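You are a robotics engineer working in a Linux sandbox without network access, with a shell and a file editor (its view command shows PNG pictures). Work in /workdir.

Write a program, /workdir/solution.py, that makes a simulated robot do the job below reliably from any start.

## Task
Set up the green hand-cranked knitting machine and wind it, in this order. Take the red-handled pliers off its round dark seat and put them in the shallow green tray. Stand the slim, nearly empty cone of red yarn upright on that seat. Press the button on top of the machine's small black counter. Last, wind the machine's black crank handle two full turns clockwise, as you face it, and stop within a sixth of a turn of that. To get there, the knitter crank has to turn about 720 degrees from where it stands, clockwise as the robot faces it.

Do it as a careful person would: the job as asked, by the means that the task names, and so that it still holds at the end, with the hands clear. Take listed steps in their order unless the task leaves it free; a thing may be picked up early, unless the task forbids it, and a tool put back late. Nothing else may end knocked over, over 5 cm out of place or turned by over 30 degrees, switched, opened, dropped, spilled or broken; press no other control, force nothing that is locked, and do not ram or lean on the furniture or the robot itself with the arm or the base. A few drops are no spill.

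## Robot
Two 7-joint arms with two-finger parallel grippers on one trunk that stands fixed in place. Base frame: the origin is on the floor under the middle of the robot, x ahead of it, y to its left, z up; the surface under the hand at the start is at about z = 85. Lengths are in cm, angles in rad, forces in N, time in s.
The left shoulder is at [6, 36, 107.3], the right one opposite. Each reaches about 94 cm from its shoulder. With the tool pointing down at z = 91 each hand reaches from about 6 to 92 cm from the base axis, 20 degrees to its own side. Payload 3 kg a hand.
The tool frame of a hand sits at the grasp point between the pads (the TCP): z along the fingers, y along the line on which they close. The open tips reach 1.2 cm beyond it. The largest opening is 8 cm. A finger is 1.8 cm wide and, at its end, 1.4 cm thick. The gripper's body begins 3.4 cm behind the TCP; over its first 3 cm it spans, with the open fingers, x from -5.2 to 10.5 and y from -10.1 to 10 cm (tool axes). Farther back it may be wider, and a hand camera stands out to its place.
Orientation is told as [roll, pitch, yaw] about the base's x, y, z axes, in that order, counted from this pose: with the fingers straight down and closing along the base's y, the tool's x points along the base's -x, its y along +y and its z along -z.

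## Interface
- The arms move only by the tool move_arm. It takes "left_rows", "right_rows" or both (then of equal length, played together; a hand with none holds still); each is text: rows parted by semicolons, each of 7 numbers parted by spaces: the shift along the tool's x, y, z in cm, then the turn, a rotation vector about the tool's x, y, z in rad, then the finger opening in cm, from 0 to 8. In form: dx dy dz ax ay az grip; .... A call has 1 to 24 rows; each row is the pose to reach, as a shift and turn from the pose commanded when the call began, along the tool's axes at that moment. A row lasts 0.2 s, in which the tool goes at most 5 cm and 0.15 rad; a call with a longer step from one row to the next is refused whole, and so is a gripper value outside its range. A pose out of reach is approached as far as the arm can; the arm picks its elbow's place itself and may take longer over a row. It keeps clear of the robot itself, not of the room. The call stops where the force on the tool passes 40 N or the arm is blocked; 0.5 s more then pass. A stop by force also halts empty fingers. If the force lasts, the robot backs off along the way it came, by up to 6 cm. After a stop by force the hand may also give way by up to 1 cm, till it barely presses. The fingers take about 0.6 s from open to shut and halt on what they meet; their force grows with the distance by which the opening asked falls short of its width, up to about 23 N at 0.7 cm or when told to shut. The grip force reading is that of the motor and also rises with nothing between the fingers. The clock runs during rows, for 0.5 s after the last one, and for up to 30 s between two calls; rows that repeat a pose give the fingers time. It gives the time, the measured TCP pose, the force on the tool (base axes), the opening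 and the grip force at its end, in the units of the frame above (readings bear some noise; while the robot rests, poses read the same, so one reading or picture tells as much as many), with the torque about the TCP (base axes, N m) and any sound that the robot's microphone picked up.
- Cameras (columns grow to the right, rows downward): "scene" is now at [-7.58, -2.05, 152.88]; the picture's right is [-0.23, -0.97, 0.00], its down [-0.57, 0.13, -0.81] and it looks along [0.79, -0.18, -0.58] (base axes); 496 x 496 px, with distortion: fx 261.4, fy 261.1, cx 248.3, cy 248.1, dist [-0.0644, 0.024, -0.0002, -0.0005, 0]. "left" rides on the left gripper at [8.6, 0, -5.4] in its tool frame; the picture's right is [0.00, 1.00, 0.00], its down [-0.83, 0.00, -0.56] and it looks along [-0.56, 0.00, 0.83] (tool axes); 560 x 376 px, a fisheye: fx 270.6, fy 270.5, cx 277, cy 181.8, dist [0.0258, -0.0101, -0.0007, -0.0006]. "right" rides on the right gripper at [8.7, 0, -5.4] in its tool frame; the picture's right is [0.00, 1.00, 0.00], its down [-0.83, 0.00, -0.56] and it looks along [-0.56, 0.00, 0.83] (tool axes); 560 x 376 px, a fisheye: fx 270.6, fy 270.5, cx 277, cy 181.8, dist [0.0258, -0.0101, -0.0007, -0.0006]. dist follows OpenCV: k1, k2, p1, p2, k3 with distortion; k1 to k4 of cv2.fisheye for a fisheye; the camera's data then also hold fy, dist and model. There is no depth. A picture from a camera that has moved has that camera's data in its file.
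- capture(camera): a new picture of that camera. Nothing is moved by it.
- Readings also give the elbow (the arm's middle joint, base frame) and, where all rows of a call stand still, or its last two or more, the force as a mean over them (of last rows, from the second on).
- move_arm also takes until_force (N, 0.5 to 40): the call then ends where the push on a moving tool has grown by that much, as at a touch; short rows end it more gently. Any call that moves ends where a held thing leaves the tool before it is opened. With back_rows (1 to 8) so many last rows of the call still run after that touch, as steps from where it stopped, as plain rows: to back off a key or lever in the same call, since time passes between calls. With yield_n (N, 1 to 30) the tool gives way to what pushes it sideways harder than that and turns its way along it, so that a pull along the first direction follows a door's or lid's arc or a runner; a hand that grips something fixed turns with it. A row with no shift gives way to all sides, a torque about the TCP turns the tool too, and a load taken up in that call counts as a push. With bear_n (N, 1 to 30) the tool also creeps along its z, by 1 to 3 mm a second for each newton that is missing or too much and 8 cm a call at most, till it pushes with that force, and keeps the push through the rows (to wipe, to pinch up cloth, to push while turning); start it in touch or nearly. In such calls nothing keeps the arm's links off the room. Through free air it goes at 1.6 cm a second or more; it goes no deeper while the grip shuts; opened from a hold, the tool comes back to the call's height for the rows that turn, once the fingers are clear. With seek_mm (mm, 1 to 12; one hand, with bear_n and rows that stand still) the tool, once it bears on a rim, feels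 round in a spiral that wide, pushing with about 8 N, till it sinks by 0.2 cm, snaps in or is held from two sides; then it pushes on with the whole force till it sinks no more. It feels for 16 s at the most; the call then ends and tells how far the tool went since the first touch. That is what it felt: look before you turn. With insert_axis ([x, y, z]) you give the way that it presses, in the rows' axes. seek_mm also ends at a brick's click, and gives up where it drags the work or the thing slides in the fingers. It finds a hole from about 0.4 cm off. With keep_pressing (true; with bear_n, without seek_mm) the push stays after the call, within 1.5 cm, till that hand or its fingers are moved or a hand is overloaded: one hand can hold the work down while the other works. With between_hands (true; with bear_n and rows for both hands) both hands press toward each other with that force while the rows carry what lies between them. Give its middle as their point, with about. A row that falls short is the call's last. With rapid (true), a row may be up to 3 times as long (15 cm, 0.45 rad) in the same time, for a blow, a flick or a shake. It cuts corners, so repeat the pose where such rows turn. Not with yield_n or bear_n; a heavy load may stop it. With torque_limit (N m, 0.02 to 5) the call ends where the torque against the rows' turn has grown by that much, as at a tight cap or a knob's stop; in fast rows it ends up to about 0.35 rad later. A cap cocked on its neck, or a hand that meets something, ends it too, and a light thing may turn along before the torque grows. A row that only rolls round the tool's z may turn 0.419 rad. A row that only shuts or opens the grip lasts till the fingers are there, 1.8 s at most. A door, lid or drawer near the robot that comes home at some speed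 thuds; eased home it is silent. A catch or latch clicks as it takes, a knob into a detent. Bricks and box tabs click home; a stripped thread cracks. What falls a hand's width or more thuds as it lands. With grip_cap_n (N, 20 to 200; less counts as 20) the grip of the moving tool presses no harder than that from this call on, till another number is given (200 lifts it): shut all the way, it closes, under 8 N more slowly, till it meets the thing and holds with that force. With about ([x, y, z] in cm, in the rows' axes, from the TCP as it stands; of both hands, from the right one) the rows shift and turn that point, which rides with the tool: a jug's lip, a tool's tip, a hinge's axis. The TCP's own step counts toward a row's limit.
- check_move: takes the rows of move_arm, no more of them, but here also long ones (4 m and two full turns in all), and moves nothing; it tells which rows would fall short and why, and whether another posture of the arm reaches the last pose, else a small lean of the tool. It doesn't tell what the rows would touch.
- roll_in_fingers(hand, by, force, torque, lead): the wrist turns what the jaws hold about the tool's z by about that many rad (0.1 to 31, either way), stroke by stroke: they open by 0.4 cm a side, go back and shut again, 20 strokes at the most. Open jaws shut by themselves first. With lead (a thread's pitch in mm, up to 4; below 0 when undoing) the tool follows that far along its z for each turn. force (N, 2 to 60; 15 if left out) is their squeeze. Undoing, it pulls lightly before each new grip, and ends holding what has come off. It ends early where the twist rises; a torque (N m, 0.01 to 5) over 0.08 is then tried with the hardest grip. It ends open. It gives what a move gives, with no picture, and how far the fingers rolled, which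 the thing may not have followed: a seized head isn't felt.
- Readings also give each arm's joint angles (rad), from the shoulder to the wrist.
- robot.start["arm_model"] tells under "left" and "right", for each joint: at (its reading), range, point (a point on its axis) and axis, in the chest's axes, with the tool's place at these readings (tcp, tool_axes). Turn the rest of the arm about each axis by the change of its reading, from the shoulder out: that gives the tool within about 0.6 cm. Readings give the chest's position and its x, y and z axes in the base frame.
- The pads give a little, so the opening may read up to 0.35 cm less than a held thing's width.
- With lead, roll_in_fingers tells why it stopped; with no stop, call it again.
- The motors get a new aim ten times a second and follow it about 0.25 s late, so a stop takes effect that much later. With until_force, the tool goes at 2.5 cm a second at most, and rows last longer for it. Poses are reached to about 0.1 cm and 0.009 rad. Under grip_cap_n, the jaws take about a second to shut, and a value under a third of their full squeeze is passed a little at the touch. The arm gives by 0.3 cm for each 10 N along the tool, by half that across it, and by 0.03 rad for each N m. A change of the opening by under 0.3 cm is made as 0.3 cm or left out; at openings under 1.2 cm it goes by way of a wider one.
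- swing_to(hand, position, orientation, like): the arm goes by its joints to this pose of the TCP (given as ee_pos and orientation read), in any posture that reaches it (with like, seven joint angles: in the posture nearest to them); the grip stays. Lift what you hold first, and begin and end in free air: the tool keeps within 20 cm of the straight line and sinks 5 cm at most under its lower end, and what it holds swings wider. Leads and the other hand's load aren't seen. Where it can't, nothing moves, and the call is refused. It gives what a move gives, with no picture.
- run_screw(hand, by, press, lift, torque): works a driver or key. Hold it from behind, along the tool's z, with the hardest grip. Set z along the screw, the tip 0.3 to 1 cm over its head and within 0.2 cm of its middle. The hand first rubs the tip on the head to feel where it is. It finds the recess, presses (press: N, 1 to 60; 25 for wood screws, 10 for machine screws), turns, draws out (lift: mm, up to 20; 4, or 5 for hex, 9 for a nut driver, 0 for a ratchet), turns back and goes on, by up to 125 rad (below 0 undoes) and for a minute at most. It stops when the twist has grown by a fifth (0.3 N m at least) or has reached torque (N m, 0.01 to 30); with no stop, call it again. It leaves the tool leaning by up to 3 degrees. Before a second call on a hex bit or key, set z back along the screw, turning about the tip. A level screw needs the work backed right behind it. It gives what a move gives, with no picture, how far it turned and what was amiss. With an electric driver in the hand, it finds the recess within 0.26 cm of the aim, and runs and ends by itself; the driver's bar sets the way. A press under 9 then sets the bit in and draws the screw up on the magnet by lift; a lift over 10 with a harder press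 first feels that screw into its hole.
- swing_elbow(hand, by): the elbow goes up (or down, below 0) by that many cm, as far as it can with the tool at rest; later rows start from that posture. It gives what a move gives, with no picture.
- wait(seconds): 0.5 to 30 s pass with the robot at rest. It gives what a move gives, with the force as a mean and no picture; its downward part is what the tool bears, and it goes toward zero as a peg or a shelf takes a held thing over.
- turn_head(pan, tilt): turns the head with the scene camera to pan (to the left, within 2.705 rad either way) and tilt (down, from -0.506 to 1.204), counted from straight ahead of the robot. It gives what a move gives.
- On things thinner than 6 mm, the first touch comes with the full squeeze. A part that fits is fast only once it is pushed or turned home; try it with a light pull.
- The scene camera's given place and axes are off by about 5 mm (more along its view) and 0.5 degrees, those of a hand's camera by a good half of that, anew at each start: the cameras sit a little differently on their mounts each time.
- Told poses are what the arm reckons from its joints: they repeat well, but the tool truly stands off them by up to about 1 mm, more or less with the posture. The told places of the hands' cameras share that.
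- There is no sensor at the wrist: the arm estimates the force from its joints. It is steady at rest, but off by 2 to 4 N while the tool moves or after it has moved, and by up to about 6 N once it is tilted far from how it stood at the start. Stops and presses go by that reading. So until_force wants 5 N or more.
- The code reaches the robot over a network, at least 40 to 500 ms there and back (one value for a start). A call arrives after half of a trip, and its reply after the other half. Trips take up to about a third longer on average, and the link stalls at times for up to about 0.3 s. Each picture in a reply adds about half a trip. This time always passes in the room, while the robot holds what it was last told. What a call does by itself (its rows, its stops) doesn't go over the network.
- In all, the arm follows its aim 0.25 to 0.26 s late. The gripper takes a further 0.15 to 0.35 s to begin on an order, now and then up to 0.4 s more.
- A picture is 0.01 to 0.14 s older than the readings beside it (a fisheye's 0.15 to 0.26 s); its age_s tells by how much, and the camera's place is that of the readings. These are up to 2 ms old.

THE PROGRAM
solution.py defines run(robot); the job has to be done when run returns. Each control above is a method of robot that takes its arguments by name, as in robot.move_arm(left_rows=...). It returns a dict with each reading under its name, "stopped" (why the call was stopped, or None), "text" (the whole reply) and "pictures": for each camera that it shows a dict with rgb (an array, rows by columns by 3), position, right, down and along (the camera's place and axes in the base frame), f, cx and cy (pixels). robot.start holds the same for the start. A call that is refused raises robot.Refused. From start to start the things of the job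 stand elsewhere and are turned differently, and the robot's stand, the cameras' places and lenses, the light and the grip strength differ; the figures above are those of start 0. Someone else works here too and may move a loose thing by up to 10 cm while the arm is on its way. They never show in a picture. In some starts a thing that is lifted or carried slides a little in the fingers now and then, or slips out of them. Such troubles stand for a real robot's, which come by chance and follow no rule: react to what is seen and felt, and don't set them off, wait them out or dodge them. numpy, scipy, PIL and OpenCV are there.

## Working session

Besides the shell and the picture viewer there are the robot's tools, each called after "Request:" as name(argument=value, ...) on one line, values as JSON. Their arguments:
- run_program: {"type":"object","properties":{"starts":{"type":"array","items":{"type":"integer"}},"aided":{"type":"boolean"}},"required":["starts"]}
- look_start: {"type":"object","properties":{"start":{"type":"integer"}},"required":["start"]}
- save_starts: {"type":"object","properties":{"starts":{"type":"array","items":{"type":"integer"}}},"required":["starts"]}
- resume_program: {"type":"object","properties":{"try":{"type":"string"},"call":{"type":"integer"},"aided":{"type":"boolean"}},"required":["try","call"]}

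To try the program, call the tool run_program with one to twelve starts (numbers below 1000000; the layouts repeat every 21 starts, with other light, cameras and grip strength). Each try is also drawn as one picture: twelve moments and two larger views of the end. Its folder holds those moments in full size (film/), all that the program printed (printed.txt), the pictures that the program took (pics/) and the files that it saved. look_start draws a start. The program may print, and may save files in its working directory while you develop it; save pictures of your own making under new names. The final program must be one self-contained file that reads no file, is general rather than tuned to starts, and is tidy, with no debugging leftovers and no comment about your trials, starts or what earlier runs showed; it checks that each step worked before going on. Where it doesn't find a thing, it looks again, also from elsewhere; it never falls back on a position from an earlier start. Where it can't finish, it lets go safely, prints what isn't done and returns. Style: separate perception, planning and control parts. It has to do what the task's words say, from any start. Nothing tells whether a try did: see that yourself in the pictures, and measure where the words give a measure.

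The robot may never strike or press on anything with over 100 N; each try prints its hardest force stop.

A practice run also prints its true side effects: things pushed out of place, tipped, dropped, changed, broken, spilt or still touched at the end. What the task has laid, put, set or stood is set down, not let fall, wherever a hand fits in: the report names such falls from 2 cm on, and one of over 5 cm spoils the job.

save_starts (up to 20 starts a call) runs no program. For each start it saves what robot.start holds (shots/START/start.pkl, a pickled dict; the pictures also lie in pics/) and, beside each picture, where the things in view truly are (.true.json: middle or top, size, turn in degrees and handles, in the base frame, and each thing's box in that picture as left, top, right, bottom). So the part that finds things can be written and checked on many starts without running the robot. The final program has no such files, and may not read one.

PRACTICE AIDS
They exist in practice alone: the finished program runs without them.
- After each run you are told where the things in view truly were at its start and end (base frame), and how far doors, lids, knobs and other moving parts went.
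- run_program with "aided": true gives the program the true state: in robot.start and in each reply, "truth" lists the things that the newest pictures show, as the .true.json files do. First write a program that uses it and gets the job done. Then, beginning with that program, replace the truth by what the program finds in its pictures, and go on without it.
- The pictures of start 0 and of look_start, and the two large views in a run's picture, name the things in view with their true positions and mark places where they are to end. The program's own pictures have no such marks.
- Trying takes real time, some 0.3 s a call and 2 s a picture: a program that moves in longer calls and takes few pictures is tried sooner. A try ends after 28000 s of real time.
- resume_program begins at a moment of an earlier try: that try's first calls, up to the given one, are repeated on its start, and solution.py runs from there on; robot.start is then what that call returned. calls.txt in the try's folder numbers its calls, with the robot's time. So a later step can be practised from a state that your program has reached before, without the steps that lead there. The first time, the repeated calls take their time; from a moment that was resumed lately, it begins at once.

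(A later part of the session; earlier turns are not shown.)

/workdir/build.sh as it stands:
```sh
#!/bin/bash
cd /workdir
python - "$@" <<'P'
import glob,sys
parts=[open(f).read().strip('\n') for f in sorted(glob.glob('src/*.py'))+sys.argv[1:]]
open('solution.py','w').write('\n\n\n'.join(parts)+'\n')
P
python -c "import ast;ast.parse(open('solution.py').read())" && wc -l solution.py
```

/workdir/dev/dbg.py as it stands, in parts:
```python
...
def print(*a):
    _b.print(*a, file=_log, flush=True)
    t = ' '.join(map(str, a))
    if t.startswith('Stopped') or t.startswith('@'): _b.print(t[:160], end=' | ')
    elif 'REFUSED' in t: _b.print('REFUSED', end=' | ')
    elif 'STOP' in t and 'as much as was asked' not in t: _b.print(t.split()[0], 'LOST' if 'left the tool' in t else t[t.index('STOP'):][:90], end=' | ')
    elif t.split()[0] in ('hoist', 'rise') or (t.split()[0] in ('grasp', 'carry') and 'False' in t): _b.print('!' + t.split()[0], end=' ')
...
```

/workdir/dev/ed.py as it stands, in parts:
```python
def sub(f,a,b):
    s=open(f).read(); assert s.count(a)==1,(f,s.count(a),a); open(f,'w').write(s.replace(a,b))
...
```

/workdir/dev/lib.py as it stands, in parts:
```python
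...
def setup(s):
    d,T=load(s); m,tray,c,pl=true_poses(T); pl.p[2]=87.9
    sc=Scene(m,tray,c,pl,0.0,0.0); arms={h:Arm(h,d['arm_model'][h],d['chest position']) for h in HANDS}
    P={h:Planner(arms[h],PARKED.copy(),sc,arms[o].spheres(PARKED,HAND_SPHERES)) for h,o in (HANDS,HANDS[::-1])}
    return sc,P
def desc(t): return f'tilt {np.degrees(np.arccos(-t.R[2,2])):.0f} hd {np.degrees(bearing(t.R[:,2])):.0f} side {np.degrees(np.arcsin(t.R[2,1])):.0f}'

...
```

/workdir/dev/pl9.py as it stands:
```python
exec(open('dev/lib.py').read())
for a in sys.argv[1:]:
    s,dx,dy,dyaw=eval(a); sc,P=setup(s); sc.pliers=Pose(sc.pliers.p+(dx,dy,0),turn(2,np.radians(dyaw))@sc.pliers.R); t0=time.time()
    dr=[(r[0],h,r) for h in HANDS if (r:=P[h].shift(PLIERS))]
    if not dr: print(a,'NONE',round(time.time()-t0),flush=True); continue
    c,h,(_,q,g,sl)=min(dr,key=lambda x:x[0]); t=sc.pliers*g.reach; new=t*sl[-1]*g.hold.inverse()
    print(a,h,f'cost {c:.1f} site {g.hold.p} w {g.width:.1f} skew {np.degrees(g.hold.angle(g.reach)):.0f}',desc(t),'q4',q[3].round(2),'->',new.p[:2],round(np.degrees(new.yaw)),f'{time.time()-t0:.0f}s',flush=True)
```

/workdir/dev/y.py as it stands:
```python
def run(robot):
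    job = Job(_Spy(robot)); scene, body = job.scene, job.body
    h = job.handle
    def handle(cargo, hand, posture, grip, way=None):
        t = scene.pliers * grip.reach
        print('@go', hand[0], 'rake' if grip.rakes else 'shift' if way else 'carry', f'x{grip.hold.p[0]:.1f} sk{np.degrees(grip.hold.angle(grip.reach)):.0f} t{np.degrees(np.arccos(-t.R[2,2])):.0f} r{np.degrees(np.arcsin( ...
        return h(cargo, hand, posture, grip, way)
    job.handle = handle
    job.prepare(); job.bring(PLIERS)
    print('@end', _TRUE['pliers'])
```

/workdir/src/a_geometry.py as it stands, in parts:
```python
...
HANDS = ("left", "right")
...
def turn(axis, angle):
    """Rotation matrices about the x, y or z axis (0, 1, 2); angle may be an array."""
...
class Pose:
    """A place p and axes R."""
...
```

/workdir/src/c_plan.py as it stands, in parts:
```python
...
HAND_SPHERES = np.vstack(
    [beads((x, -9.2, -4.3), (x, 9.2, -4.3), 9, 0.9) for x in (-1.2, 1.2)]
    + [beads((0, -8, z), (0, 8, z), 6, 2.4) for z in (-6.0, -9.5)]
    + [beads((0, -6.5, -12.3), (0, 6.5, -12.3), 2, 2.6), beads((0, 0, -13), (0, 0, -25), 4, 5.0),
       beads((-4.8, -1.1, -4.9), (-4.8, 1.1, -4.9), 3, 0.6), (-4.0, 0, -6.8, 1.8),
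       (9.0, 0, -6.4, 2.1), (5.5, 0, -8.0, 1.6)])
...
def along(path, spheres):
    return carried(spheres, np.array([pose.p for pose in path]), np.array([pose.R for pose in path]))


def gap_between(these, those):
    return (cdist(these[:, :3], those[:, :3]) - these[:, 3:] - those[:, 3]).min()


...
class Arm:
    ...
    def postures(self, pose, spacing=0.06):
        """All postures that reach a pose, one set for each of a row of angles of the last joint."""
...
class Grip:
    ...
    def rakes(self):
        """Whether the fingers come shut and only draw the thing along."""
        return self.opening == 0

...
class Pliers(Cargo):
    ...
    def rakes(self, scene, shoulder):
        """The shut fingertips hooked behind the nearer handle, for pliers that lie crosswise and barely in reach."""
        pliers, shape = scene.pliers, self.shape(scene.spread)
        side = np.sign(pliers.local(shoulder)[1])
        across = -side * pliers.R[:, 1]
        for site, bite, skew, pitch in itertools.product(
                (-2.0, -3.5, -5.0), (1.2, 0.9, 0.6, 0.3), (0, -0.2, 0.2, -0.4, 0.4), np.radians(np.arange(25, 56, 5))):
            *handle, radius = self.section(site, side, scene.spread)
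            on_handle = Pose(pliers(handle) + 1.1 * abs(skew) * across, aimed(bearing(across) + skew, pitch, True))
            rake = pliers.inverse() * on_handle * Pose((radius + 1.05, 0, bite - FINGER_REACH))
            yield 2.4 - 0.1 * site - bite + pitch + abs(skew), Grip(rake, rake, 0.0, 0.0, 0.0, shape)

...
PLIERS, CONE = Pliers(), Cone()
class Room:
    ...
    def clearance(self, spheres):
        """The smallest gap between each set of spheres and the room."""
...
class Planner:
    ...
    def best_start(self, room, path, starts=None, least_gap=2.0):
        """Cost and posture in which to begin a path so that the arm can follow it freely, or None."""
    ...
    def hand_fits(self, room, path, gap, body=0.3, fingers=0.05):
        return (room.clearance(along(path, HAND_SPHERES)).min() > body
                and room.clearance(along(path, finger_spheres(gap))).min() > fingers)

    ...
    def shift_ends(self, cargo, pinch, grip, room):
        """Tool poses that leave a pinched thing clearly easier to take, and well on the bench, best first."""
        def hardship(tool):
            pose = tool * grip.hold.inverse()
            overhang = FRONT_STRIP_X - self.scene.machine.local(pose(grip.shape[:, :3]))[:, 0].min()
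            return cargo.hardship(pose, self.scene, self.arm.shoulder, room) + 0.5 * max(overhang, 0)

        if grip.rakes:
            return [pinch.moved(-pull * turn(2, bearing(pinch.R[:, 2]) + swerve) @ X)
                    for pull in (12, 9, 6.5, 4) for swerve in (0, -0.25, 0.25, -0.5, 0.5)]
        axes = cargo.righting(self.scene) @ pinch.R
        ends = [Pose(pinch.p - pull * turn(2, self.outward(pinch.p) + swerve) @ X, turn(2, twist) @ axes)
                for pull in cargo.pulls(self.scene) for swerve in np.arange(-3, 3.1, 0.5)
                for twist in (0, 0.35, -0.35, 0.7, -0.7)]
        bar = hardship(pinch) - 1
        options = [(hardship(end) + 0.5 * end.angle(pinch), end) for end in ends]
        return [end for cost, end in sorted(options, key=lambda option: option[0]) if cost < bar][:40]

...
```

```bash
cd /workdir && cat src/e_job.py
```

```text
# =============================================================================
# The job
# =============================================================================

class Lookout:
    """Keeps the scene up to date, and moves head and hands to where they can see."""
    HEAD_AIMS = ((0.0, 0.72), (0.5, 0.72), (-0.5, 0.72), (0.0, 0.5), (0.0, 0.95))
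    # Places in the machine's axes from which the hands' cameras cover the bench.
    SEARCH_SPOTS = ((-5, 0, 2), (-32, 22, 0), (-32, -8, 0), (-32, -38, 0), (0, 24, 0))

    def __init__(self, body, mover, scene):
        self.body, self.mover, self.scene = body, mover, scene
        self.forget_pliers()

    def forget_pliers(self):
        """The pliers may have moved: earlier pictures of them no longer count."""
        self.sightings, self.pliers_known = [], False

    def spot(self, name, view):
        """Look for the tray, cone or pliers in a picture; note its pose and tell whether that is now known."""
        scene = self.scene
        if name == "pliers":
            return self.spot_pliers(view)
        if name == "tray":
            pose = scene.tray and find_tray(view, scene.tray) or find_tray(view)
        else:
            pose = find_cone(view, scene.machine, scene.cone)
        if pose:
            setattr(scene, name, pose)
        return pose is not None

    def spot_pliers(self, view):
        """Where the pliers may be propped up on something, it takes pictures from two places to know them."""
        scene = self.scene
        found = self.pliers_known and track_pliers(view, scene.pliers, scene.spread, scene.cone)
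        if not found:
            found = find_pliers(view, scene.machine, scene.tray, scene.cone, scene.pliers)
            if found is None:
                return False
            others = [other for other in self.sightings if other.agrees(found)]
            self.sightings = others + [found] * (view.tool is not None)
            self.pliers_known = view.tool is not None and surely_level(view, found, scene.machine, scene.tray)
            others = sorted((other for other in others if other.parallax(found) > 0.2), key=found.parallax)
            if others and view.tool is not None and not self.pliers_known:
                found = fit_leaning_pliers([found, *others[-2:]], scene.machine, scene.tray)
                self.pliers_known = found.convinces(0.52)
        scene.pliers, scene.spread = found.pose, found.spread
        return self.pliers_known

    def overviews(self):
        for pan, tilt in self.HEAD_AIMS:
            yield self.body.look_round(pan, tilt)

    def close_views(self, point, count=3, distance=28):
        """Pictures of a point by the hands' cameras, each from another place."""
        options = [(cost, hand, posture) for hand in HANDS
                   for cost, posture in self.mover.planner(hand).viewpoints(point, distance)]
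        visited = []
        for _, hand, posture in sorted(options, key=lambda option: option[0]):
            eye = self.body.arms[hand].tool(posture)(CAMERA_PLACE)
            if len(visited) < count and all(np.linalg.norm(eye - place) > 8 for place in visited):
                visited.append(eye)
                if self.mover.go(hand, posture):
                    yield self.body.look(hand)

    def survey(self):
        """Find everything that the job needs, first from the head, then the machine from close by."""
        scene = self.scene
        for view in self.overviews():
            scene.machine = scene.machine or find_machine(view)
            if scene.machine and all([getattr(scene, name) or self.spot(name, view) for name in ("cone", "tray")]):
                scene.crank = find_crank(view, scene.machine) or 0.0
                break
        if scene.machine is None:
            raise Unfinished("the knitting machine is not to be seen")
        self.search("cone")
        self.search("tray")
        for view in self.close_views(scene.machine((-3, -3, 2)), 4):
            if self.refine_machine(view):
                self.spot("pliers", view)
                break
        else:
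            raise Unfinished("the machine's seat cannot be made out from close by")
        if not self.pliers_known:
            self.search("pliers")

    def refine_machine(self, view):
        scene = self.scene
        machine = refine_machine(view, scene.machine, cone_cover(scene.cone) + pliers_cover(scene.pliers))
        scene.machine = machine or scene.machine
        return machine is not None

    def tray_unmoved(self, view):
        """Whether a picture, even of a part of the tray only, agrees with its noted pose."""
        noted = self.scene.tray
        tray = find_tray(view, noted)
        return tray is not None and tray.distance(noted) < 2.0 and tray.angle(noted) < 0.12

    def inspect(self, name):
        """Look from close by at the place where a thing was last."""
        pose = getattr(self.scene, name)
        point, distance = (pose(8 * Z), 30) if name == "cone" else (pose.p + 2 * Z, 28)
        return any(self.spot(name, view) for view in self.close_views(point, 3, distance))

    def search(self, name):
        """Find a thing: where it was last, then from the head, then all over the bench."""
        if getattr(self.scene, name) and self.inspect(name):
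            return
        for hand in HANDS:
            self.mover.park(hand)
        sweep = (view for spot in self.SEARCH_SPOTS for view in self.close_views(self.scene.machine(spot), 1, 36))
        for view in itertools.chain(self.overviews(), sweep):
            before = getattr(self.scene, name)
            self.spot(name, view)
            if getattr(self.scene, name) is not before and self.inspect(name):
                return
        raise Unfinished(f"the {name} cannot be found")

    def crank(self, view, near):
        """Note the crank's angle, in the turn that is nearest to a given one; tell whether it was seen."""
        angle = find_crank(view, self.scene.machine)
        if angle is not None:
            self.scene.crank = near + wrap(angle - near)
        return angle is not None


class Job:
    """The steps of the job. Each one checks its outcome, tries again, and raises Unfinished at last."""
    ATTEMPTS = 12
    WINDING = 4 * np.pi
    EMPTY = 0.6  # shut fingers that read less than this hold nothing

    def __init__(self, robot):
        self.scene, self.body = Scene(), Body(robot)
        self.mover = Mover(self.body, self.scene)
        self.lookout = Lookout(self.body, self.mover, self.scene)
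        self.fallen = False  # whether the thing being moved was last let fall, not set down

    def steps(self):
        return [("look over the bench", self.prepare),
                ("put the pliers in the tray", lambda: self.bring(PLIERS)),
                ("stand the cone on the seat", lambda: self.bring(CONE)),
                ("press the counter's button", self.press_button),
                ("wind the crank two turns", self.wind),
                ("check that everything is still in place", self.check)]

    def prepare(self):
        self.mover.fold_arms()
        self.lookout.survey()

    # ---- pliers and cone

    def bring(self, cargo):
        """Set a thing down in its place, and see that it is there. One that falls into place is set down anew."""
        self.fallen = False
        for attempt in range(self.ATTEMPTS):
            plan = self.plan_for(cargo, attempt)
            if plan is None:
                self.scene.snags = ()
            landed = plan is not None and self.handle(cargo, *plan)
            self.review(cargo, plan and plan[0], landed)
            if cargo.arrived(self.scene) and not (self.fallen and plan and attempt < self.ATTEMPTS - 1):
                return
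        raise Unfinished(f"the {cargo.name} could not be put in place")

    def plan_for(self, cargo, attempt):
        """How to carry a thing to its place; where it offers no steady grip, it is first shifted elsewhere."""
        plan = self.mover.best_plan(lambda planner: planner.transfer(cargo), attempt)
        steady = plan is not None and not plan[2].sag
        if cargo.arrived(self.scene):
            return plan if steady else None
        if plan is None or (not steady and cargo.better_shifted(self.scene, attempt)):
            plan = self.mover.best_plan(lambda planner: planner.shift(cargo), attempt) or plan
        return plan or self.mover.best_plan(lambda planner: planner.transfer(cargo, spare=-0.4), attempt)

    def review(self, cargo, hand, landed):
        """See where a thing is after a go at it; where that is not as expected, look more closely."""
        lookout, scene = self.lookout, self.scene
        view = hand and self.body.look(hand)
        seen = view and lookout.spot(cargo.name, view) and landed == cargo.arrived(scene)
        if cargo is PLIERS and scene.pliers.distance(scene.tray) < 24:
            if not (seen and landed and lookout.tray_unmoved(view)):
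                lookout.search("tray")
        if not seen:
            lookout.search(cargo.name)

    def handle(self, cargo, hand, posture, grip, way=None):
        """Take a thing and carry it, or shift it along a given way; tells whether it was set down in its place."""
        body, landed = self.body, False
        body.set_fingers(hand, OPEN)
        if not self.mover.go(hand, posture):
            return False
        if self.grasp(hand, cargo, grip):
            if way or self.holds(hand, grip):
                if way:
                    self.tow(hand, [body.tool(hand) * pose for pose in way])
                else:
                    landed, grip = self.carry(hand, cargo, grip)
                self.fallen = body.held_width(hand) < self.EMPTY
                rest = self.resting_under(hand, grip) * grip.hold
                if not (landed or self.fallen) and body.tool(hand).p[2] > rest.p[2] + 1:
                    body.lower(hand, rest)
            setattr(self.scene, cargo.name, self.resting_under(hand, grip))
        self.let_go(hand, cargo, grip)
        return landed and not self.fallen

    def grasp(self, hand, cargo, grip):
        """Come at a thing in stages, looking at each, and shut the fingers; False if it is not as planned."""
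        body = self.body
        tool = getattr(self.scene, cargo.name) * grip.reach
        for stage in range(2):
            body.reach(hand, cargo.stations(tool)[stage])
            view = body.look(hand)
            if stage and cargo is PLIERS and not view.shows(self.scene.pliers(PLIERS.HANDLES)):
                break
            if not self.lookout.spot(cargo.name, view):
                return False
            expected, tool = tool, getattr(self.scene, cargo.name) * grip.reach
            if tool.distance(expected) > 2.0 or tool.angle(expected) > 0.2:
                return False
        self.lookout.forget_pliers()
        body.set_fingers(hand, grip.opening)
        near = tool.backed(1.0)
        body.follow(hand, line(body.tool(hand), near, 0.5) + line(near, tool, 0.2), until_force=7)
        if body.tool(hand).distance(tool) > cargo.leeway:
            if cargo is PLIERS:
                tips = np.array([(0, side * (grip.opening / 2 + 0.7), FINGER_REACH + 0.4, 0.4) for side in (1, -1)])
                self.scene.snags += (along([body.tool(hand)], tips)[0],)
            return False
        self.scene.snags = ()
        if grip.rakes:
            return True
        body.close_on(hand, grip.width)
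        return body.held_width(hand) > self.EMPTY

    def holds(self, hand, grip):
        width = self.body.held_width(hand)
        return width > self.EMPTY and abs(width - grip.width) < 1.2

    def tow(self, hand, path):
        """Take a pinched thing along a path; go on if it only rolls onto its narrow side between the fingers."""
        body = self.body
        width = body.gap(hand)
        if not body.follow(hand, path) and self.EMPTY < body.held_width(hand) < width - 0.5:
            body.follow(hand, path[np.argmin([pose.distance(body.tool(hand)) for pose in path]):])

    def carry(self, hand, cargo, grip):
        """Take what the hand holds to its place and set it down; gives whether it got there, and the grip."""
        body = self.body
        for attempt in range(6):
            planner = self.mover.planner(hand, attempt)
            legs = planner.delivery(cargo, grip, body.tool(hand))
            if legs is None:
                if not self.hoist(hand, cargo, grip, planner):
                    break
            elif cargo is PLIERS:
                if not (body.follow(hand, legs[0]) and body.follow(hand, legs[1]) and self.holds(hand, grip)):
                    break
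                if self.land_pliers(hand, grip, legs[2][-1]):
                    return True, grip
                if not (self.holds(hand, grip) and self.sight_tray(hand)):
                    break
            else:
                across, grip = self.convey_cone(hand, grip, *legs[:2])
                if not self.holds(hand, grip):
                    break
                if across:
                    body.lower(hand, legs[2][-1])
                    return True, grip
        return False, grip

    def land_pliers(self, hand, grip, tool):
        """Lower the pliers into the tray, if that is where it was; tells whether they got down to its floor."""
        if not self.lookout.tray_unmoved(self.body.look(hand)):
            return False
        self.body.lower(hand, tool)
        return self.body.tool(hand).p[2] < tool.p[2] + 1.3 + grip.sag / 2

    def sight_tray(self, hand):
        """Find the tray anew from higher up, with the pliers in hand; tells whether it was seen."""
        for height in (17, 25):
            self.mover.rise(hand, max(BENCH_Z + height - self.body.tool(hand).p[2], 0))
            if self.lookout.spot("tray", self.body.look(hand)):
                return True
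        return any(self.lookout.spot("tray", view) for view in self.lookout.overviews())

    def convey_cone(self, hand, grip, up, across):
        """Carry the cone in short stretches, for as long as it stays put between the fingers.

        Gives whether it went all the way, and the grip as it is now.
        """
        body = self.body
        width = body.held_width(hand)
        for stretch in [up] + [across[i:i + 4] for i in range(0, len(across), 4)]:
            went = body.follow(hand, stretch)
            if body.held_width(hand) < self.EMPTY:
                return False, grip
            view = body.look(hand)
            assumed = view.tool * grip.hold.inverse()
            cone = find_held_cone(view, assumed) or assumed.backed((width - view.gap) / CONE_TAPER)
            if not went or cone.distance(assumed) > 1.2:
                return False, replace(grip, hold=cone.inverse() * view.tool)
        return True, grip

    def hoist(self, hand, cargo, grip, planner):
        """Swing a thing to over its place, where the arm cannot go there on a level path."""
        landings = planner.landings(cargo, grip, self.body.tool(hand))
        if not landings:
            return False
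        self.mover.rise(hand, 10)
        return (self.holds(hand, grip) and self.mover.travel(hand, landings[0][2], grip.load, (cargo.name,))
                and self.holds(hand, grip))

    def resting_under(self, hand, grip):
        """The pose that the thing in hand has once it is lowered straight onto what is under it."""
        pose = self.body.tool(hand) * grip.hold.inverse()
        spheres = carried(grip.shape, pose.p, pose.R)
        level = surface_under(pose.p, self.scene.machine, self.scene.tray)
        return pose.moved((level - (spheres[:, 2] - spheres[:, 3]).min()) * Z)

    def let_go(self, hand, cargo, grip):
        """Open and withdraw; fingers that have lost the thing withdraw first, so as not to stir it."""
        body = self.body
        if body.opening[hand] == 0 and body.gap(hand) > self.EMPTY:
            body.set_fingers(hand, grip.release)
        way_out = cargo.approach(body.tool(hand))[-2::-1]
        if self.mover.planner(hand).room(cargo.name).clearance(along(way_out, HAND_SPHERES)).min() > 0:
            body.follow(hand, way_out)
        else:
            self.mover.rise(hand, 10)
        body.set_fingers(hand, OPEN)

    # ---- button

    def press_button(self):
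        body, planned = self.body, self.scene.machine(BUTTON)
        for attempt in range(4):
            plan = self.mover.best_plan(lambda planner: planner.press(planned), attempt)
            if plan is None:
                continue
            hand, posture, tool = plan
            body.set_fingers(hand, OPEN)
            if not self.mover.go(hand, posture):
                continue
            body.reach(hand, tool.moved(9 * Z))
            button = find_button(body.look(hand), self.scene.machine)
            if button is not None:
                tool = tool.moved((button - planned) / 2)
            body.set_fingers(hand, 0.0)
            body.reach(hand, tool.moved(0.6 * Z), 1.5, until_force=8)
            clicked = body.push_down(hand, 1.8, 30)
            body.reach(hand, tool.moved(9 * Z))
            if clicked:
                return
        raise Unfinished("the button did not click")

    # ---- crank

    def wind(self):
        body, scene, goal = self.body, self.scene, None
        for attempt in range(self.ATTEMPTS):
            remaining = self.WINDING if goal is None else goal - scene.crank
            for span in remaining / np.array([1, 2, 4]):
                if plan := self.mover.best_plan(lambda planner: planner.winding(scene.crank, span), attempt):
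                    break
            else:
                continue
            hand, posture, fork = plan
            body.set_fingers(hand, Fork.GAP)
            if not self.mover.go(hand, posture):
                continue
            expected = scene.crank
            body.reach(hand, fork.waiting(expected))
            if not self.lookout.crank(body.look(hand), expected):
                continue
            if goal is None:
                goal = scene.crank + self.WINDING
            if abs(scene.crank - expected) < 0.3:
                self.turn_crank(hand, fork, goal if span == remaining else scene.crank + span)
            if goal - scene.crank < 0.35:
                return
        raise Unfinished("the crank could not be wound all the way")

    def turn_crank(self, hand, fork, stop):
        """Wind toward an angle, stroke by stroke, for as long as the handle is seen to come along."""
        body, scene = self.body, self.scene
        if body.follow(hand, fork.entry(scene.crank), until_force=8):
            for start, end in fork.strokes(scene.crank, stop):
                if body.follow(hand, fork.reset(body.tool(hand), start, end)):
                    body.follow(hand, fork.stroke(start, end))
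                scene.crank = (start + end) / 2
                if not self.lookout.crank(body.look(hand), scene.crank) or abs(scene.crank - end) > 0.3:
                    break
        body.follow(hand, fork.exit(body.tool(hand)))
        self.lookout.crank(body.look(hand), scene.crank)

    # ---- the end

    def check(self):
        """Look the bench over once more, and put back what has left its place."""
        for cargo in (PLIERS, CONE):
            self.clear_hands()
            put = getattr(self.scene, cargo.name)
            view = self.body.look_round(bearing(put.p), 0.72)
            self.lookout.spot(cargo.name, view)
            if getattr(self.scene, cargo.name).distance(put) > 4:
                self.lookout.search(cargo.name)
                if not cargo.arrived(self.scene):
                    self.bring(cargo)

    def clear_hands(self):
        """Set down whatever a hand still holds, and park both arms."""
        body = self.body
        for hand in HANDS:
            if body.opening[hand] == 0 and body.gap(hand) > self.EMPTY:
                tool = body.tool(hand)
                body.lower(hand, tool.moved((BENCH_Z + 2 - tool.p[2]) * Z))
                body.set_fingers(hand, OPEN)
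                self.mover.rise(hand, 12)
            self.mover.park(hand)


def run(robot):
    job = Job(robot)
    steps = job.steps()
    for number, (_, step) in enumerate(steps):
        try:
            step()
        except (Unfinished, robot.Refused) as reason:
            print(f"Stopped: {reason}. Not done: " + "; ".join(name for name, _ in steps[number:]) + ".")
            break
    if job.scene.machine is not None:
        job.clear_hands()
```

```bash
cd /workdir && cat src/d_control.py; cat dev/lib.py; cat dev/ed.py; cat dev/pl7.py
```

```text
# =============================================================================
# Control: readings, pictures and elementary moves
# =============================================================================

class Unfinished(Exception):
    """A step that cannot be done."""


class Body:
    """The robot, with its latest readings."""
    MOST_ROWS = 24

    def __init__(self, robot):
        self.robot, self.state = robot, robot.start
        self.arms = {hand: Arm(hand, robot.start["arm_model"][hand], robot.start["chest position"])
                     for hand in HANDS}
        self.opening = {hand: float(np.clip(round(self.gap(hand), 1), 0, OPEN)) for hand in HANDS}

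    def tool(self, hand):
        axes = Rotation.from_euler("xyz", self.state[hand + "_orientation"]).as_matrix()
        return Pose(self.state[hand + "_ee_pos"], axes @ FINGERS_DOWN)

    def posture(self, hand):
        return np.array(self.state[hand + "_joint angles"])

    def gap(self, hand):
        return self.state[hand + "_finger_gap"]

    def force(self, hand):
        return np.array(self.state[hand + "_wrist_force"])

    def held_width(self, hand):
        """The width of what the shut fingers hold, once they press on it; about zero if they are empty."""
        for _ in range(3):
            if self.state[hand + "_finger_force"] < 8:
                self.state = self.robot.wait(seconds=0.6)
        return self.gap(hand)

    def look(self, hand):
        return View(self.robot.capture(camera=hand)["pictures"][hand], self.tool(hand), self.gap(hand))

    def look_round(self, pan, tilt):
        self.state = self.robot.turn_head(pan=float(pan), tilt=float(tilt))
        return View(self.robot.capture(camera="scene")["pictures"]["scene"])

    def follow(self, hand, path, **options):
        """Move the tool through poses, one a row; tells whether nothing stopped it."""
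        path = list(path)
        while path:
            origin = self.tool(hand)
            path = line(origin, path[0], 4.5, 0.14) + path[1:]
            poses, path = path[:self.MOST_ROWS], path[self.MOST_ROWS:]
            rows = [(*origin.local(pose.p), *rotvec(origin.R.T @ pose.R), self.opening[hand]) for pose in poses]
            if not self._play(hand, rows, **options):
                return False
        return True

    def reach(self, hand, pose, step=2.0, **options):
        return self.follow(hand, line(self.tool(hand), pose, step), **options)

    def set_fingers(self, hand, opening):
        if opening != self.opening[hand]:
            self.opening[hand] = opening
            self._play(hand, [(0, 0, 0, 0, 0, 0, opening)] * 2)

    def close_on(self, hand, width):
        """Shut the fingers on a thing of about this width, slowly, so that it can settle between them."""
        openings = np.arange(self.opening[hand], width - 0.4, -0.35)
        self._play(hand, [(0, 0, 0, 0, 0, 0, opening) for opening in openings])
        self.set_fingers(hand, 0.0)

    def lower(self, hand, pose):
        """Bring what the hand holds down to a pose or a little beyond, till it rests on something."""
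        self.reach(hand, pose.moved(0.8 * Z), 1.0, until_force=7)
        lowest, height = pose.moved(-1.5 * Z), np.inf
        while lowest.p[2] + 0.2 < self.tool(hand).p[2] < height - 0.15:
            height = self.tool(hand).p[2]
            self.reach(hand, lowest, 0.2, until_force=5)

    def push_down(self, hand, depth, most_force):
        """Press down in small steps, to the stop after a click; tells whether there was a click."""
        rest, clicked = self.force(hand), False
        step = (*self.tool(hand).R.T @ (-0.2 * Z), 0, 0, 0, self.opening[hand])
        for _ in range(round(depth / 0.2)):
            self._play(hand, [step])
            clicked |= "click" in str(self.state.get("heard"))
            if self.force(hand)[2] - rest[2] > (10 if clicked else most_force):
                break
        return clicked

    def _play(self, hand, rows, **options):
        text = "; ".join(" ".join(f"{value:.4f}" for value in row) for row in rows)
        self.state = self.robot.move_arm(**{hand + "_rows": text}, **options)
        return not self.state["stopped"]

    def swing(self, hand, postures):
        """Go by the joints through postures, in short hops; tells whether the arm got there."""
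        for goal in postures:
            start = self.posture(hand)
            hops = int(np.abs(goal - start)[:6].max() / 0.9) + 1
            for share in np.arange(1, hops + 1) / hops:
                posture = start + share * (goal - start)
                tool = self.arms[hand].tool(posture)
                try:
                    self.state = self.robot.swing_to(
                        hand=hand, position=tool.p.tolist(), like=posture.tolist(),
                        orientation=Rotation.from_matrix(tool.R @ FINGERS_DOWN).as_euler("xyz").tolist())
                except self.robot.Refused:
                    continue
                if self.state["stopped"]:
                    return False
            if self.tool(hand).distance(self.arms[hand].tool(goal)) > 3:
                return False
        return True


class Mover:
    """Takes the arms from place to place; while one works, the other is parked."""

    def __init__(self, body, scene):
        self.body, self.scene = body, scene

    def planner(self, hand, attempt=0):
        other_arm = self.body.arms[OTHER[hand]].spheres(PARKED, HAND_SPHERES)
        return Planner(self.body.arms[hand], self.body.posture(hand), self.scene, other_arm, attempt)

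    def best_plan(self, plan_with, attempt):
        """The cheaper of the two arms' plans as (hand, *plan), without its cost; or None."""
        plans = [(plan[0], hand, *plan[1:]) for hand in HANDS if (plan := plan_with(self.planner(hand, attempt)))]
        return min(plans, key=lambda plan: plan[0])[1:] if plans else None

    def fold_arms(self):
        """Park both arms before anything is known of the bench: first inward, then aside."""
        for hand in HANDS:
            folded = self.body.posture(hand)
            folded[1::2] = PARKED[1::2]
            self.body.swing(hand, [folded, PARKED])

    def park(self, hand):
        return np.abs(self.body.posture(hand) - PARKED).max() < 0.35 or self.travel(hand, PARKED)

    def go(self, hand, posture):
        return self.park(OTHER[hand]) and self.travel(hand, posture)

    def travel(self, hand, posture, load=None, without=()):
        for attempt in range(3):
            stops = self.planner(hand, attempt).swing(posture, self.body.opening[hand], load, without)
            if stops and self.body.swing(hand, stops):
                return True
            self.rise(hand, 6)
        return False

    def rise(self, hand, height):
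        """Lift the hand, straight up or up and back, whichever is freer."""
        tool, room = self.body.tool(hand), self.planner(hand).room()
        ways = [line(tool, tool.backed(back).moved(height * Z)) for back in (0, height / 2)]
        self.body.follow(hand, max(ways, key=lambda way: min(room.clearance(along(way, HAND_SPHERES)).min(), 1.0)))
import glob,pickle,json,sys,time
import numpy as np
np.set_printoptions(precision=2,suppress=True,linewidth=200)
for _f in sorted(glob.glob('/workdir/src/*.py')): exec(compile(open(_f).read(),_f,'exec'))
def load(s):
    d=pickle.load(open(f'/workdir/shots/{s}/start.pkl','rb')); T={}
    for c in ['scene','left','right']:
        for t in json.load(open(f'/workdir/shots/{s}/pics/000_{c}.true.json'))['things']:
            T[t['name']+('_top' if 'top' in t else '')]=t
    return d,T
def tool_of(d,h): return Pose(d[h+'_ee_pos'],Rotation.from_euler('xyz',d[h+'_orientation']).as_matrix()@FINGERS_DOWN)
def views(d): return {c:View(p,None if c=='scene' else tool_of(d,c)) for c,p in d['pictures'].items()}
def true_poses(T):
    m=Pose([*T['knitter supply seat_top']['top'][:2],85]); t=T['passed sample tray_top']; tray=Pose.flat(*t['top'][:2],85,np.radians(t['yaw']))
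    c=Pose([*T['nearly empty cone']['centre'][:2],85]); p=T['pliers']; pl=Pose.flat(*p['centre'],np.radians(p['yaw']))*Pose([0,.75,0])
    return m,tray,c,pl
def picview(f,gap=8.0):
    p=json.load(open(f.replace('.png','.json'))); p['rgb']=cv2.imread(f)[:,:,::-1].copy(); v=View(p)
    if v.fisheye:
        Rc=axes_from(np.array([-.563,0,.8265]),Y); R=v.camera.R@Rc.T; v.tool=Pose(v.camera.p-R@[8.6,0,-5.4],R); v.gap=gap
    return v
def overlay(w,parts):
    im=w.rgb[:,:,::-1].copy(); im[~w.seen]//=2; L=w.paint(parts)[0]; e=(L!=np.roll(L,1,0))|(L!=np.roll(L,1,1)); im[e]=(0,255,255); return cv2.resize(im,(330,330))
def setup(s):
    d,T=load(s); m,tray,c,pl=true_poses(T); pl.p[2]=87.9
    sc=Scene(m,tray,c,pl,0.0,0.0); arms={h:Arm(h,d['arm_model'][h],d['chest position']) for h in HANDS}
    P={h:Planner(arms[h],PARKED.copy(),sc,arms[o].spheres(PARKED,HAND_SPHERES)) for h,o in (HANDS,HANDS[::-1])}
    return sc,P
def desc(t): return f'tilt {np.degrees(np.arccos(-t.R[2,2])):.0f} hd {np.degrees(bearing(t.R[:,2])):.0f} side {np.degrees(np.arcsin(t.R[2,1])):.0f}'

def tilted_cone(x, y, z, yaw, tilt): return Pose((x, y, z), turn(2, yaw) @ turn(1, tilt)) * Pose(-CONE_HEIGHT / 2 * Z)
def sub(f,a,b):
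    s=open(f).read(); assert s.count(a)==1,(f,s.count(a),a); open(f,'w').write(s.replace(a,b))
def between(f,a,b,new):
    s=open(f).read(); i=s.index(a); j=s.index(b,i) if b else len(s); open(f,'w').write(s[:i]+new+s[j:])
A,B,C,D,E=['/workdir/src/'+n+'.py' for n in ('a_geometry','b_percept','c_plan','d_control','e_job')]
exec(open('dev/lib.py').read())
for s in map(int,sys.argv[1:]):
    sc,P=setup(s); o=f'{s}:'
    for cargo in (PLIERS,CONE):
      for k in range(4):
        t0=time.time(); tr=[(r[0],h,r) for h in HANDS if (r:=P[h].transfer(cargo))]
        tr=min(tr,key=lambda x:x[0]) if tr else None
        if tr and (k or cargo is CONE or np.hypot(*tr[2][2].hold.p[:2])<1.5):
            h=tr[1]; _,q,g=tr[2]; tool=getattr(sc,cargo.name)*g.reach; p=P[h]
            p.posture=p.arm.follow(q[None],cargo.approach(tool))[0][-1][0]
            legs=p.delivery(cargo,g,tool); p.posture=PARKED.copy()
            o+=f' {cargo.name} {h[0]} x{g.hold.p[0]:.1f}'
            if legs is None: o+=' HOIST'
            else:
                low=along(legs[1][-1:],g.load)[0]; o+=f' h{(low[:,2]-low[:,3]).min()-85:.1f} n{len(legs[1])} ({time.time()-t0:.0f}s) |'
                setattr(sc,cargo.name,legs[2][-1]*g.hold.inverse())
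            break
        dr=[(r[0],h,r) for h in HANDS if (r:=P[h].shift(cargo))]
        if not dr: o+=' NONE'; break
        c,h,(_,q,g,sl)=min(dr,key=lambda x:x[0]); new=getattr(sc,cargo.name)*g.reach*sl[-1]*g.hold.inverse()
        o+=f' drag {h[0]};'
        if cargo is PLIERS: new.p[2]=surface_under(new(X),sc.machine)+.8
        setattr(sc,cargo.name,new)
    print(o,flush=True)
```

```bash
cd /workdir && cat > dev/pl10.py <<'E'
exec(open('dev/lib.py').read())
import collections
for a in sys.argv[1:]:
    s,dx,dy,dyaw=eval(a); sc,P=setup(s); sc.pliers=Pose(sc.pliers.p+(dx,dy,0),turn(2,np.radians(dyaw))@sc.pliers.R)
    print(a, sc.pliers.p, np.degrees(sc.pliers.yaw), 'machine', sc.machine.p,'tray',sc.tray.p,'cone',sc.cone.p)
    for h in HANDS:
        self=P[h]; cargo=PLIERS
        print(h,'dist',np.hypot(*(sc.pliers.p-self.arm.shoulder)[:2]))
        pose, room, free_room = sc.pliers, self.room(), self.room(cargo.name)
        cnt=collections.Counter()
        for cost,grip in sorted(PLIERS.rakes(sc,self.arm.shoulder),key=lambda o:o[0]):
            pinch, load = pose * grip.reach, grip.load
            if gap_between(load, HAND_SPHERES) < 0.15: cnt['load']+=1; continue
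            if not room.clearance(along([pinch], HAND_SPHERES)).min()>0.3: cnt['body']+=1; continue
            if not self.hand_fits(room, [pinch], grip.opening): cnt['fing']+=1; continue
            if not len(self.arm.postures(pinch)): cnt['ik']+=1; continue
            approach = cargo.approach(pinch, 1.0)
            if not self.hand_fits(room, approach, grip.opening): cnt['appr']+=1; continue
            b=self.best_start(free_room, approach)
            if not b: cnt['start']+=1; continue
            cnt['ok']+=1
            if cnt['ok']<4: print('  ',round(cost,2),round(b[0],2),grip.hold.p,desc(pinch))
        print(cnt)
E
python dev/pl10.py 3,0,0,0 3,-0.5,0,0 3,0.5,0,0 18,0,0,0; python dev/pl9.py 3,0,0,0 3,-0.5,0,0 18,0,0,0
```

```text
3,0,0,0 [96.05 25.1  87.9 ] 90.0 machine [96. 25. 85.] tray [73.  48.8 85. ] cone [63.8  3.4 85. ]
left dist 90.69616144027265
   2.1 1.76 [-2.    0.54  1.13] tilt 40 hd -0 side 0
   2.19 1.44 [-2.    0.65  1.25] tilt 45 hd -0 side 0
   2.25 1.94 [-3.5   0.69  1.11] tilt 40 hd -0 side 0
Counter({'ok': 195, 'ik': 101, 'body': 69, 'fing': 55})
right dist 108.81927081174547
Counter({'ik': 296, 'body': 69, 'fing': 55})
3,0,0,0 left cost 5.9 site [5.31 0.02 0.99] w 2.4 skew 44 tilt 47 hd -44 side -3 q4 1.08 -> [94.1  24.96] 154 6s
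3,-0.5,0,0 left cost 5.5 site [ 5.31 -0.    0.73] w 2.4 skew 44 tilt 47 hd -46 side 0 q4 1.07 -> [92.97 28.36] 154 5s
18,0,0,0 left cost 5.5 site [-3.5  -0.51  0.87] w 0.0 skew 0 tilt 30 hd -7 side 0 q4 1.07 -> [76.23  1.97] -97 7sTraceback (most recent call last):
  File "/workdir/dev/pl10.py", line 4, in <module>
    s,dx,dy,dyaw=eval(a); sc,P=setup(s); sc.pliers=Pose(sc.pliers.p+(dx,dy,0),turn(2,np.radians(dyaw))@sc.pliers.R)
                               ~~~~~^^^
  File "<string>", line 25, in setup
TypeError: 'numpy.ndarray' object is not callable
```

```bash
cd /workdir && sed -i 's/pinch, load = pose/pinch, ld = pose/; s/gap_between(load,/gap_between(ld,/' dev/pl10.py && python - <<'E'
exec(open('dev/ed.py').read())
sub(C,"yield 2.4 - 0.1 * site","yield 1.8 - 0.1 * site")
E
python dev/pl9.py 3,0,0,0 3,-0.5,0,0 3,-2,0,0 3,1.5,0,10 18,0,0,0 1,0,0,0 16,0,0,0 20,0,0,0; grep -n "PLATE\b.*=\|FRONT_STRIP_X\|SEAT_TOP.*=\|SEAT_RADIUS.*=\|COUNTER.*=" src/a_geometry.py; python - <<'E'
exec(open('dev/lib.py').read())
for s in range(21):
    sc,P=setup(s)
    print(s, sc.machine.p[:2], 'pl yaw',round(np.degrees(sc.pliers.yaw)),'tray',sc.tray.p[:2],round(np.degrees(sc.tray.yaw)),'cone',sc.cone.p[:2],[round(np.hypot(*(sc.pliers.p-P[h].arm.shoulder)[:2])) for h in HANDS])
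E
```

```text
3,0,0,0 left cost 3.3 site [-2.    0.54  1.13] w 0.0 skew 0 tilt 40 hd -0 side 0 q4 1.22 -> [85.52 30.85] 90 5s
3,-0.5,0,0 left cost 3.3 site [-2.    0.45  1.01] w 0.0 skew 0 tilt 35 hd -0 side 0 q4 1.15 -> [85.02 30.85] 90 5s
3,-2,0,0 left cost 2.8 site [-2.    0.37  0.88] w 0.0 skew 0 tilt 30 hd -0 side 0 q4 1.13 -> [83.52 30.85] 90 5s
3,1.5,0,10 left cost 4.7 site [-2.    0.76  1.35] w 0.0 skew 0 tilt 50 hd 10 side 0 q4 1.24 -> [91.39 27.18] 100 5s
18,0,0,0 left cost 4.9 site [-3.5  -0.51  0.87] w 0.0 skew 0 tilt 30 hd -7 side 0 q4 1.07 -> [76.23  1.97] -97 6s
1,0,0,0 left cost 3.4 site [5.2  0.   0.76] w 2.4 skew 27 tilt 35 hd 15 side 0 q4 1.05 -> [89.25 12.51] -165 6s
16,0,0,0 right cost 3.8 site [-2.    0.3   0.75] w 0.0 skew 0 tilt 25 hd -0 side 0 q4 1.23 -> [80.35 -1.78] 90 2s
20,0,0,0 left cost 2.3 site [-2.   -0.3   0.75] w 0.0 skew 0 tilt 25 hd -9 side 0 q4 1.16 -> [73.99  3.56] -99 3s
126:PLATE = ((-14.7, -44.7, 0.0), (15.8, 10.7, 1.5))
127:SEAT_RADIUS, SEAT_TOP = 8.4, 2.1
128:COUNTER = ((-14.0, -16.85, 1.5), (-10.0, -10.15, 5.8))
143:FRONT_STRIP_X = -36.0  # before this lie the bench's edge and odds and ends
0 [86.  0.] pl yaw 19 tray [56.7  8.8] 82 cone [ 49.8 -40.9] [86, 88]
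1 [91. 10.] pl yaw -138 tray [71.8 32. ] -88 cone [58.5 -5. ] [91, 98]
2 [86. 25.] pl yaw 117 tray [49.2 65.3] -10 cone [60.4 23.7] [79, 98]
3 [96. 25.] pl yaw 90 tray [73.  48.8] -179 cone [63.8  3.4] [91, 109]
4 [ 76. -15.] pl yaw 76 tray [34.5 -7.5] 52 cone [ 34.4 -47.6] [87, 74]
5 [81. -5.] pl yaw -127 tray [43.6 32.7] 122 cone [60.4 -5.2] [87, 82]
6 [81.  0.] pl yaw 105 tray [46.3 16.1] 88 cone [60.8 -6.8] [82, 81]
7 [ 81. -20.] pl yaw -93 tray [45.4  1.8] 103 cone [ 56.2 -32.5] [94, 77]
8 [ 81. -20.] pl yaw -79 tray [43.7  0.2] -52 cone [ 50.3 -23.1] [92, 75]
9 [76.  5.] pl yaw -109 tray [35.9 31.2] 49 cone [38.1  4.9] [79, 83]
10 [81.  5.] pl yaw 90 tray [40.5 21.8] -104 cone [ 49.  -10.8] [81, 86]
11 [86. 25.] pl yaw 90 tray [43.5 45.3] 1 cone [60.4 31.7] [81, 101]
12 [81.  0.] pl yaw 165 tray [41.  35.4] 41 cone [57.3 -8.8] [83, 82]
13 [81. 10.] pl yaw -88 tray [44.5 34.2] 66 cone [48.4 -9. ] [79, 89]
14 [81.  0.] pl yaw 63 tray [43.6 23.5] -9 cone [56.3 -8.6] [82, 83]
15 [81.  5.] pl yaw 90 tray [54.6 27.9] -32 cone [ 48.  -22.4] [81, 86]
16 [86. -5.] pl yaw 90 tray [53.7 26.3] 96 cone [ 56.7 -13.9] [90, 86]
17 [76.  5.] pl yaw 166 tray [41.5 39.1] -109 cone [ 43.6 -14.1] [78, 82]
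18 [86.  0.] pl yaw -97 tray [48.  26.7] -163 cone [60.3  0.1] [89, 90]
19 [ 76. -15.] pl yaw -171 tray [35.1 15.7] -105 cone [ 42.  -44.2] [89, 75]
20 [86.  0.] pl yaw -99 tray [59.7 15.2] -4 cone [ 66.4 -13.9] [87, 88]
```

```bash
cd /workdir && python - <<'E'
exec(open('dev/ed.py').read())
sub(C,"for pull in (12, 9, 6.5, 4)","for pull in (10.5, 8.5, 6.5, 4)")
E
python dev/pl9.py 3,0,0,0 18,0,0,0 16,0,0,0 20,0,0,0; ./build.sh dev/dbg.py dev/y.py
```

```text
3,0,0,0 left cost 2.8 site [-2.    0.54  1.13] w 0.0 skew 0 tilt 40 hd -0 side 0 q4 1.23 -> [86.84 30.13] 90 5s
18,0,0,0 left cost 4.8 site [-3.5  -0.51  0.87] w 0.0 skew 0 tilt 30 hd -7 side 0 q4 1.07 -> [77.72  1.79] -97 6s
16,0,0,0 right cost 3.8 site [-2.    0.3   0.75] w 0.0 skew 0 tilt 25 hd -0 side 0 q4 1.23 -> [80.35 -1.78] 90 2s
20,0,0,0 left cost 2.3 site [-2.   -0.3   0.75] w 0.0 skew 0 tilt 25 hd -9 side 0 q4 1.16 -> [75.47  3.33] -99 3s
2236 solution.py
```

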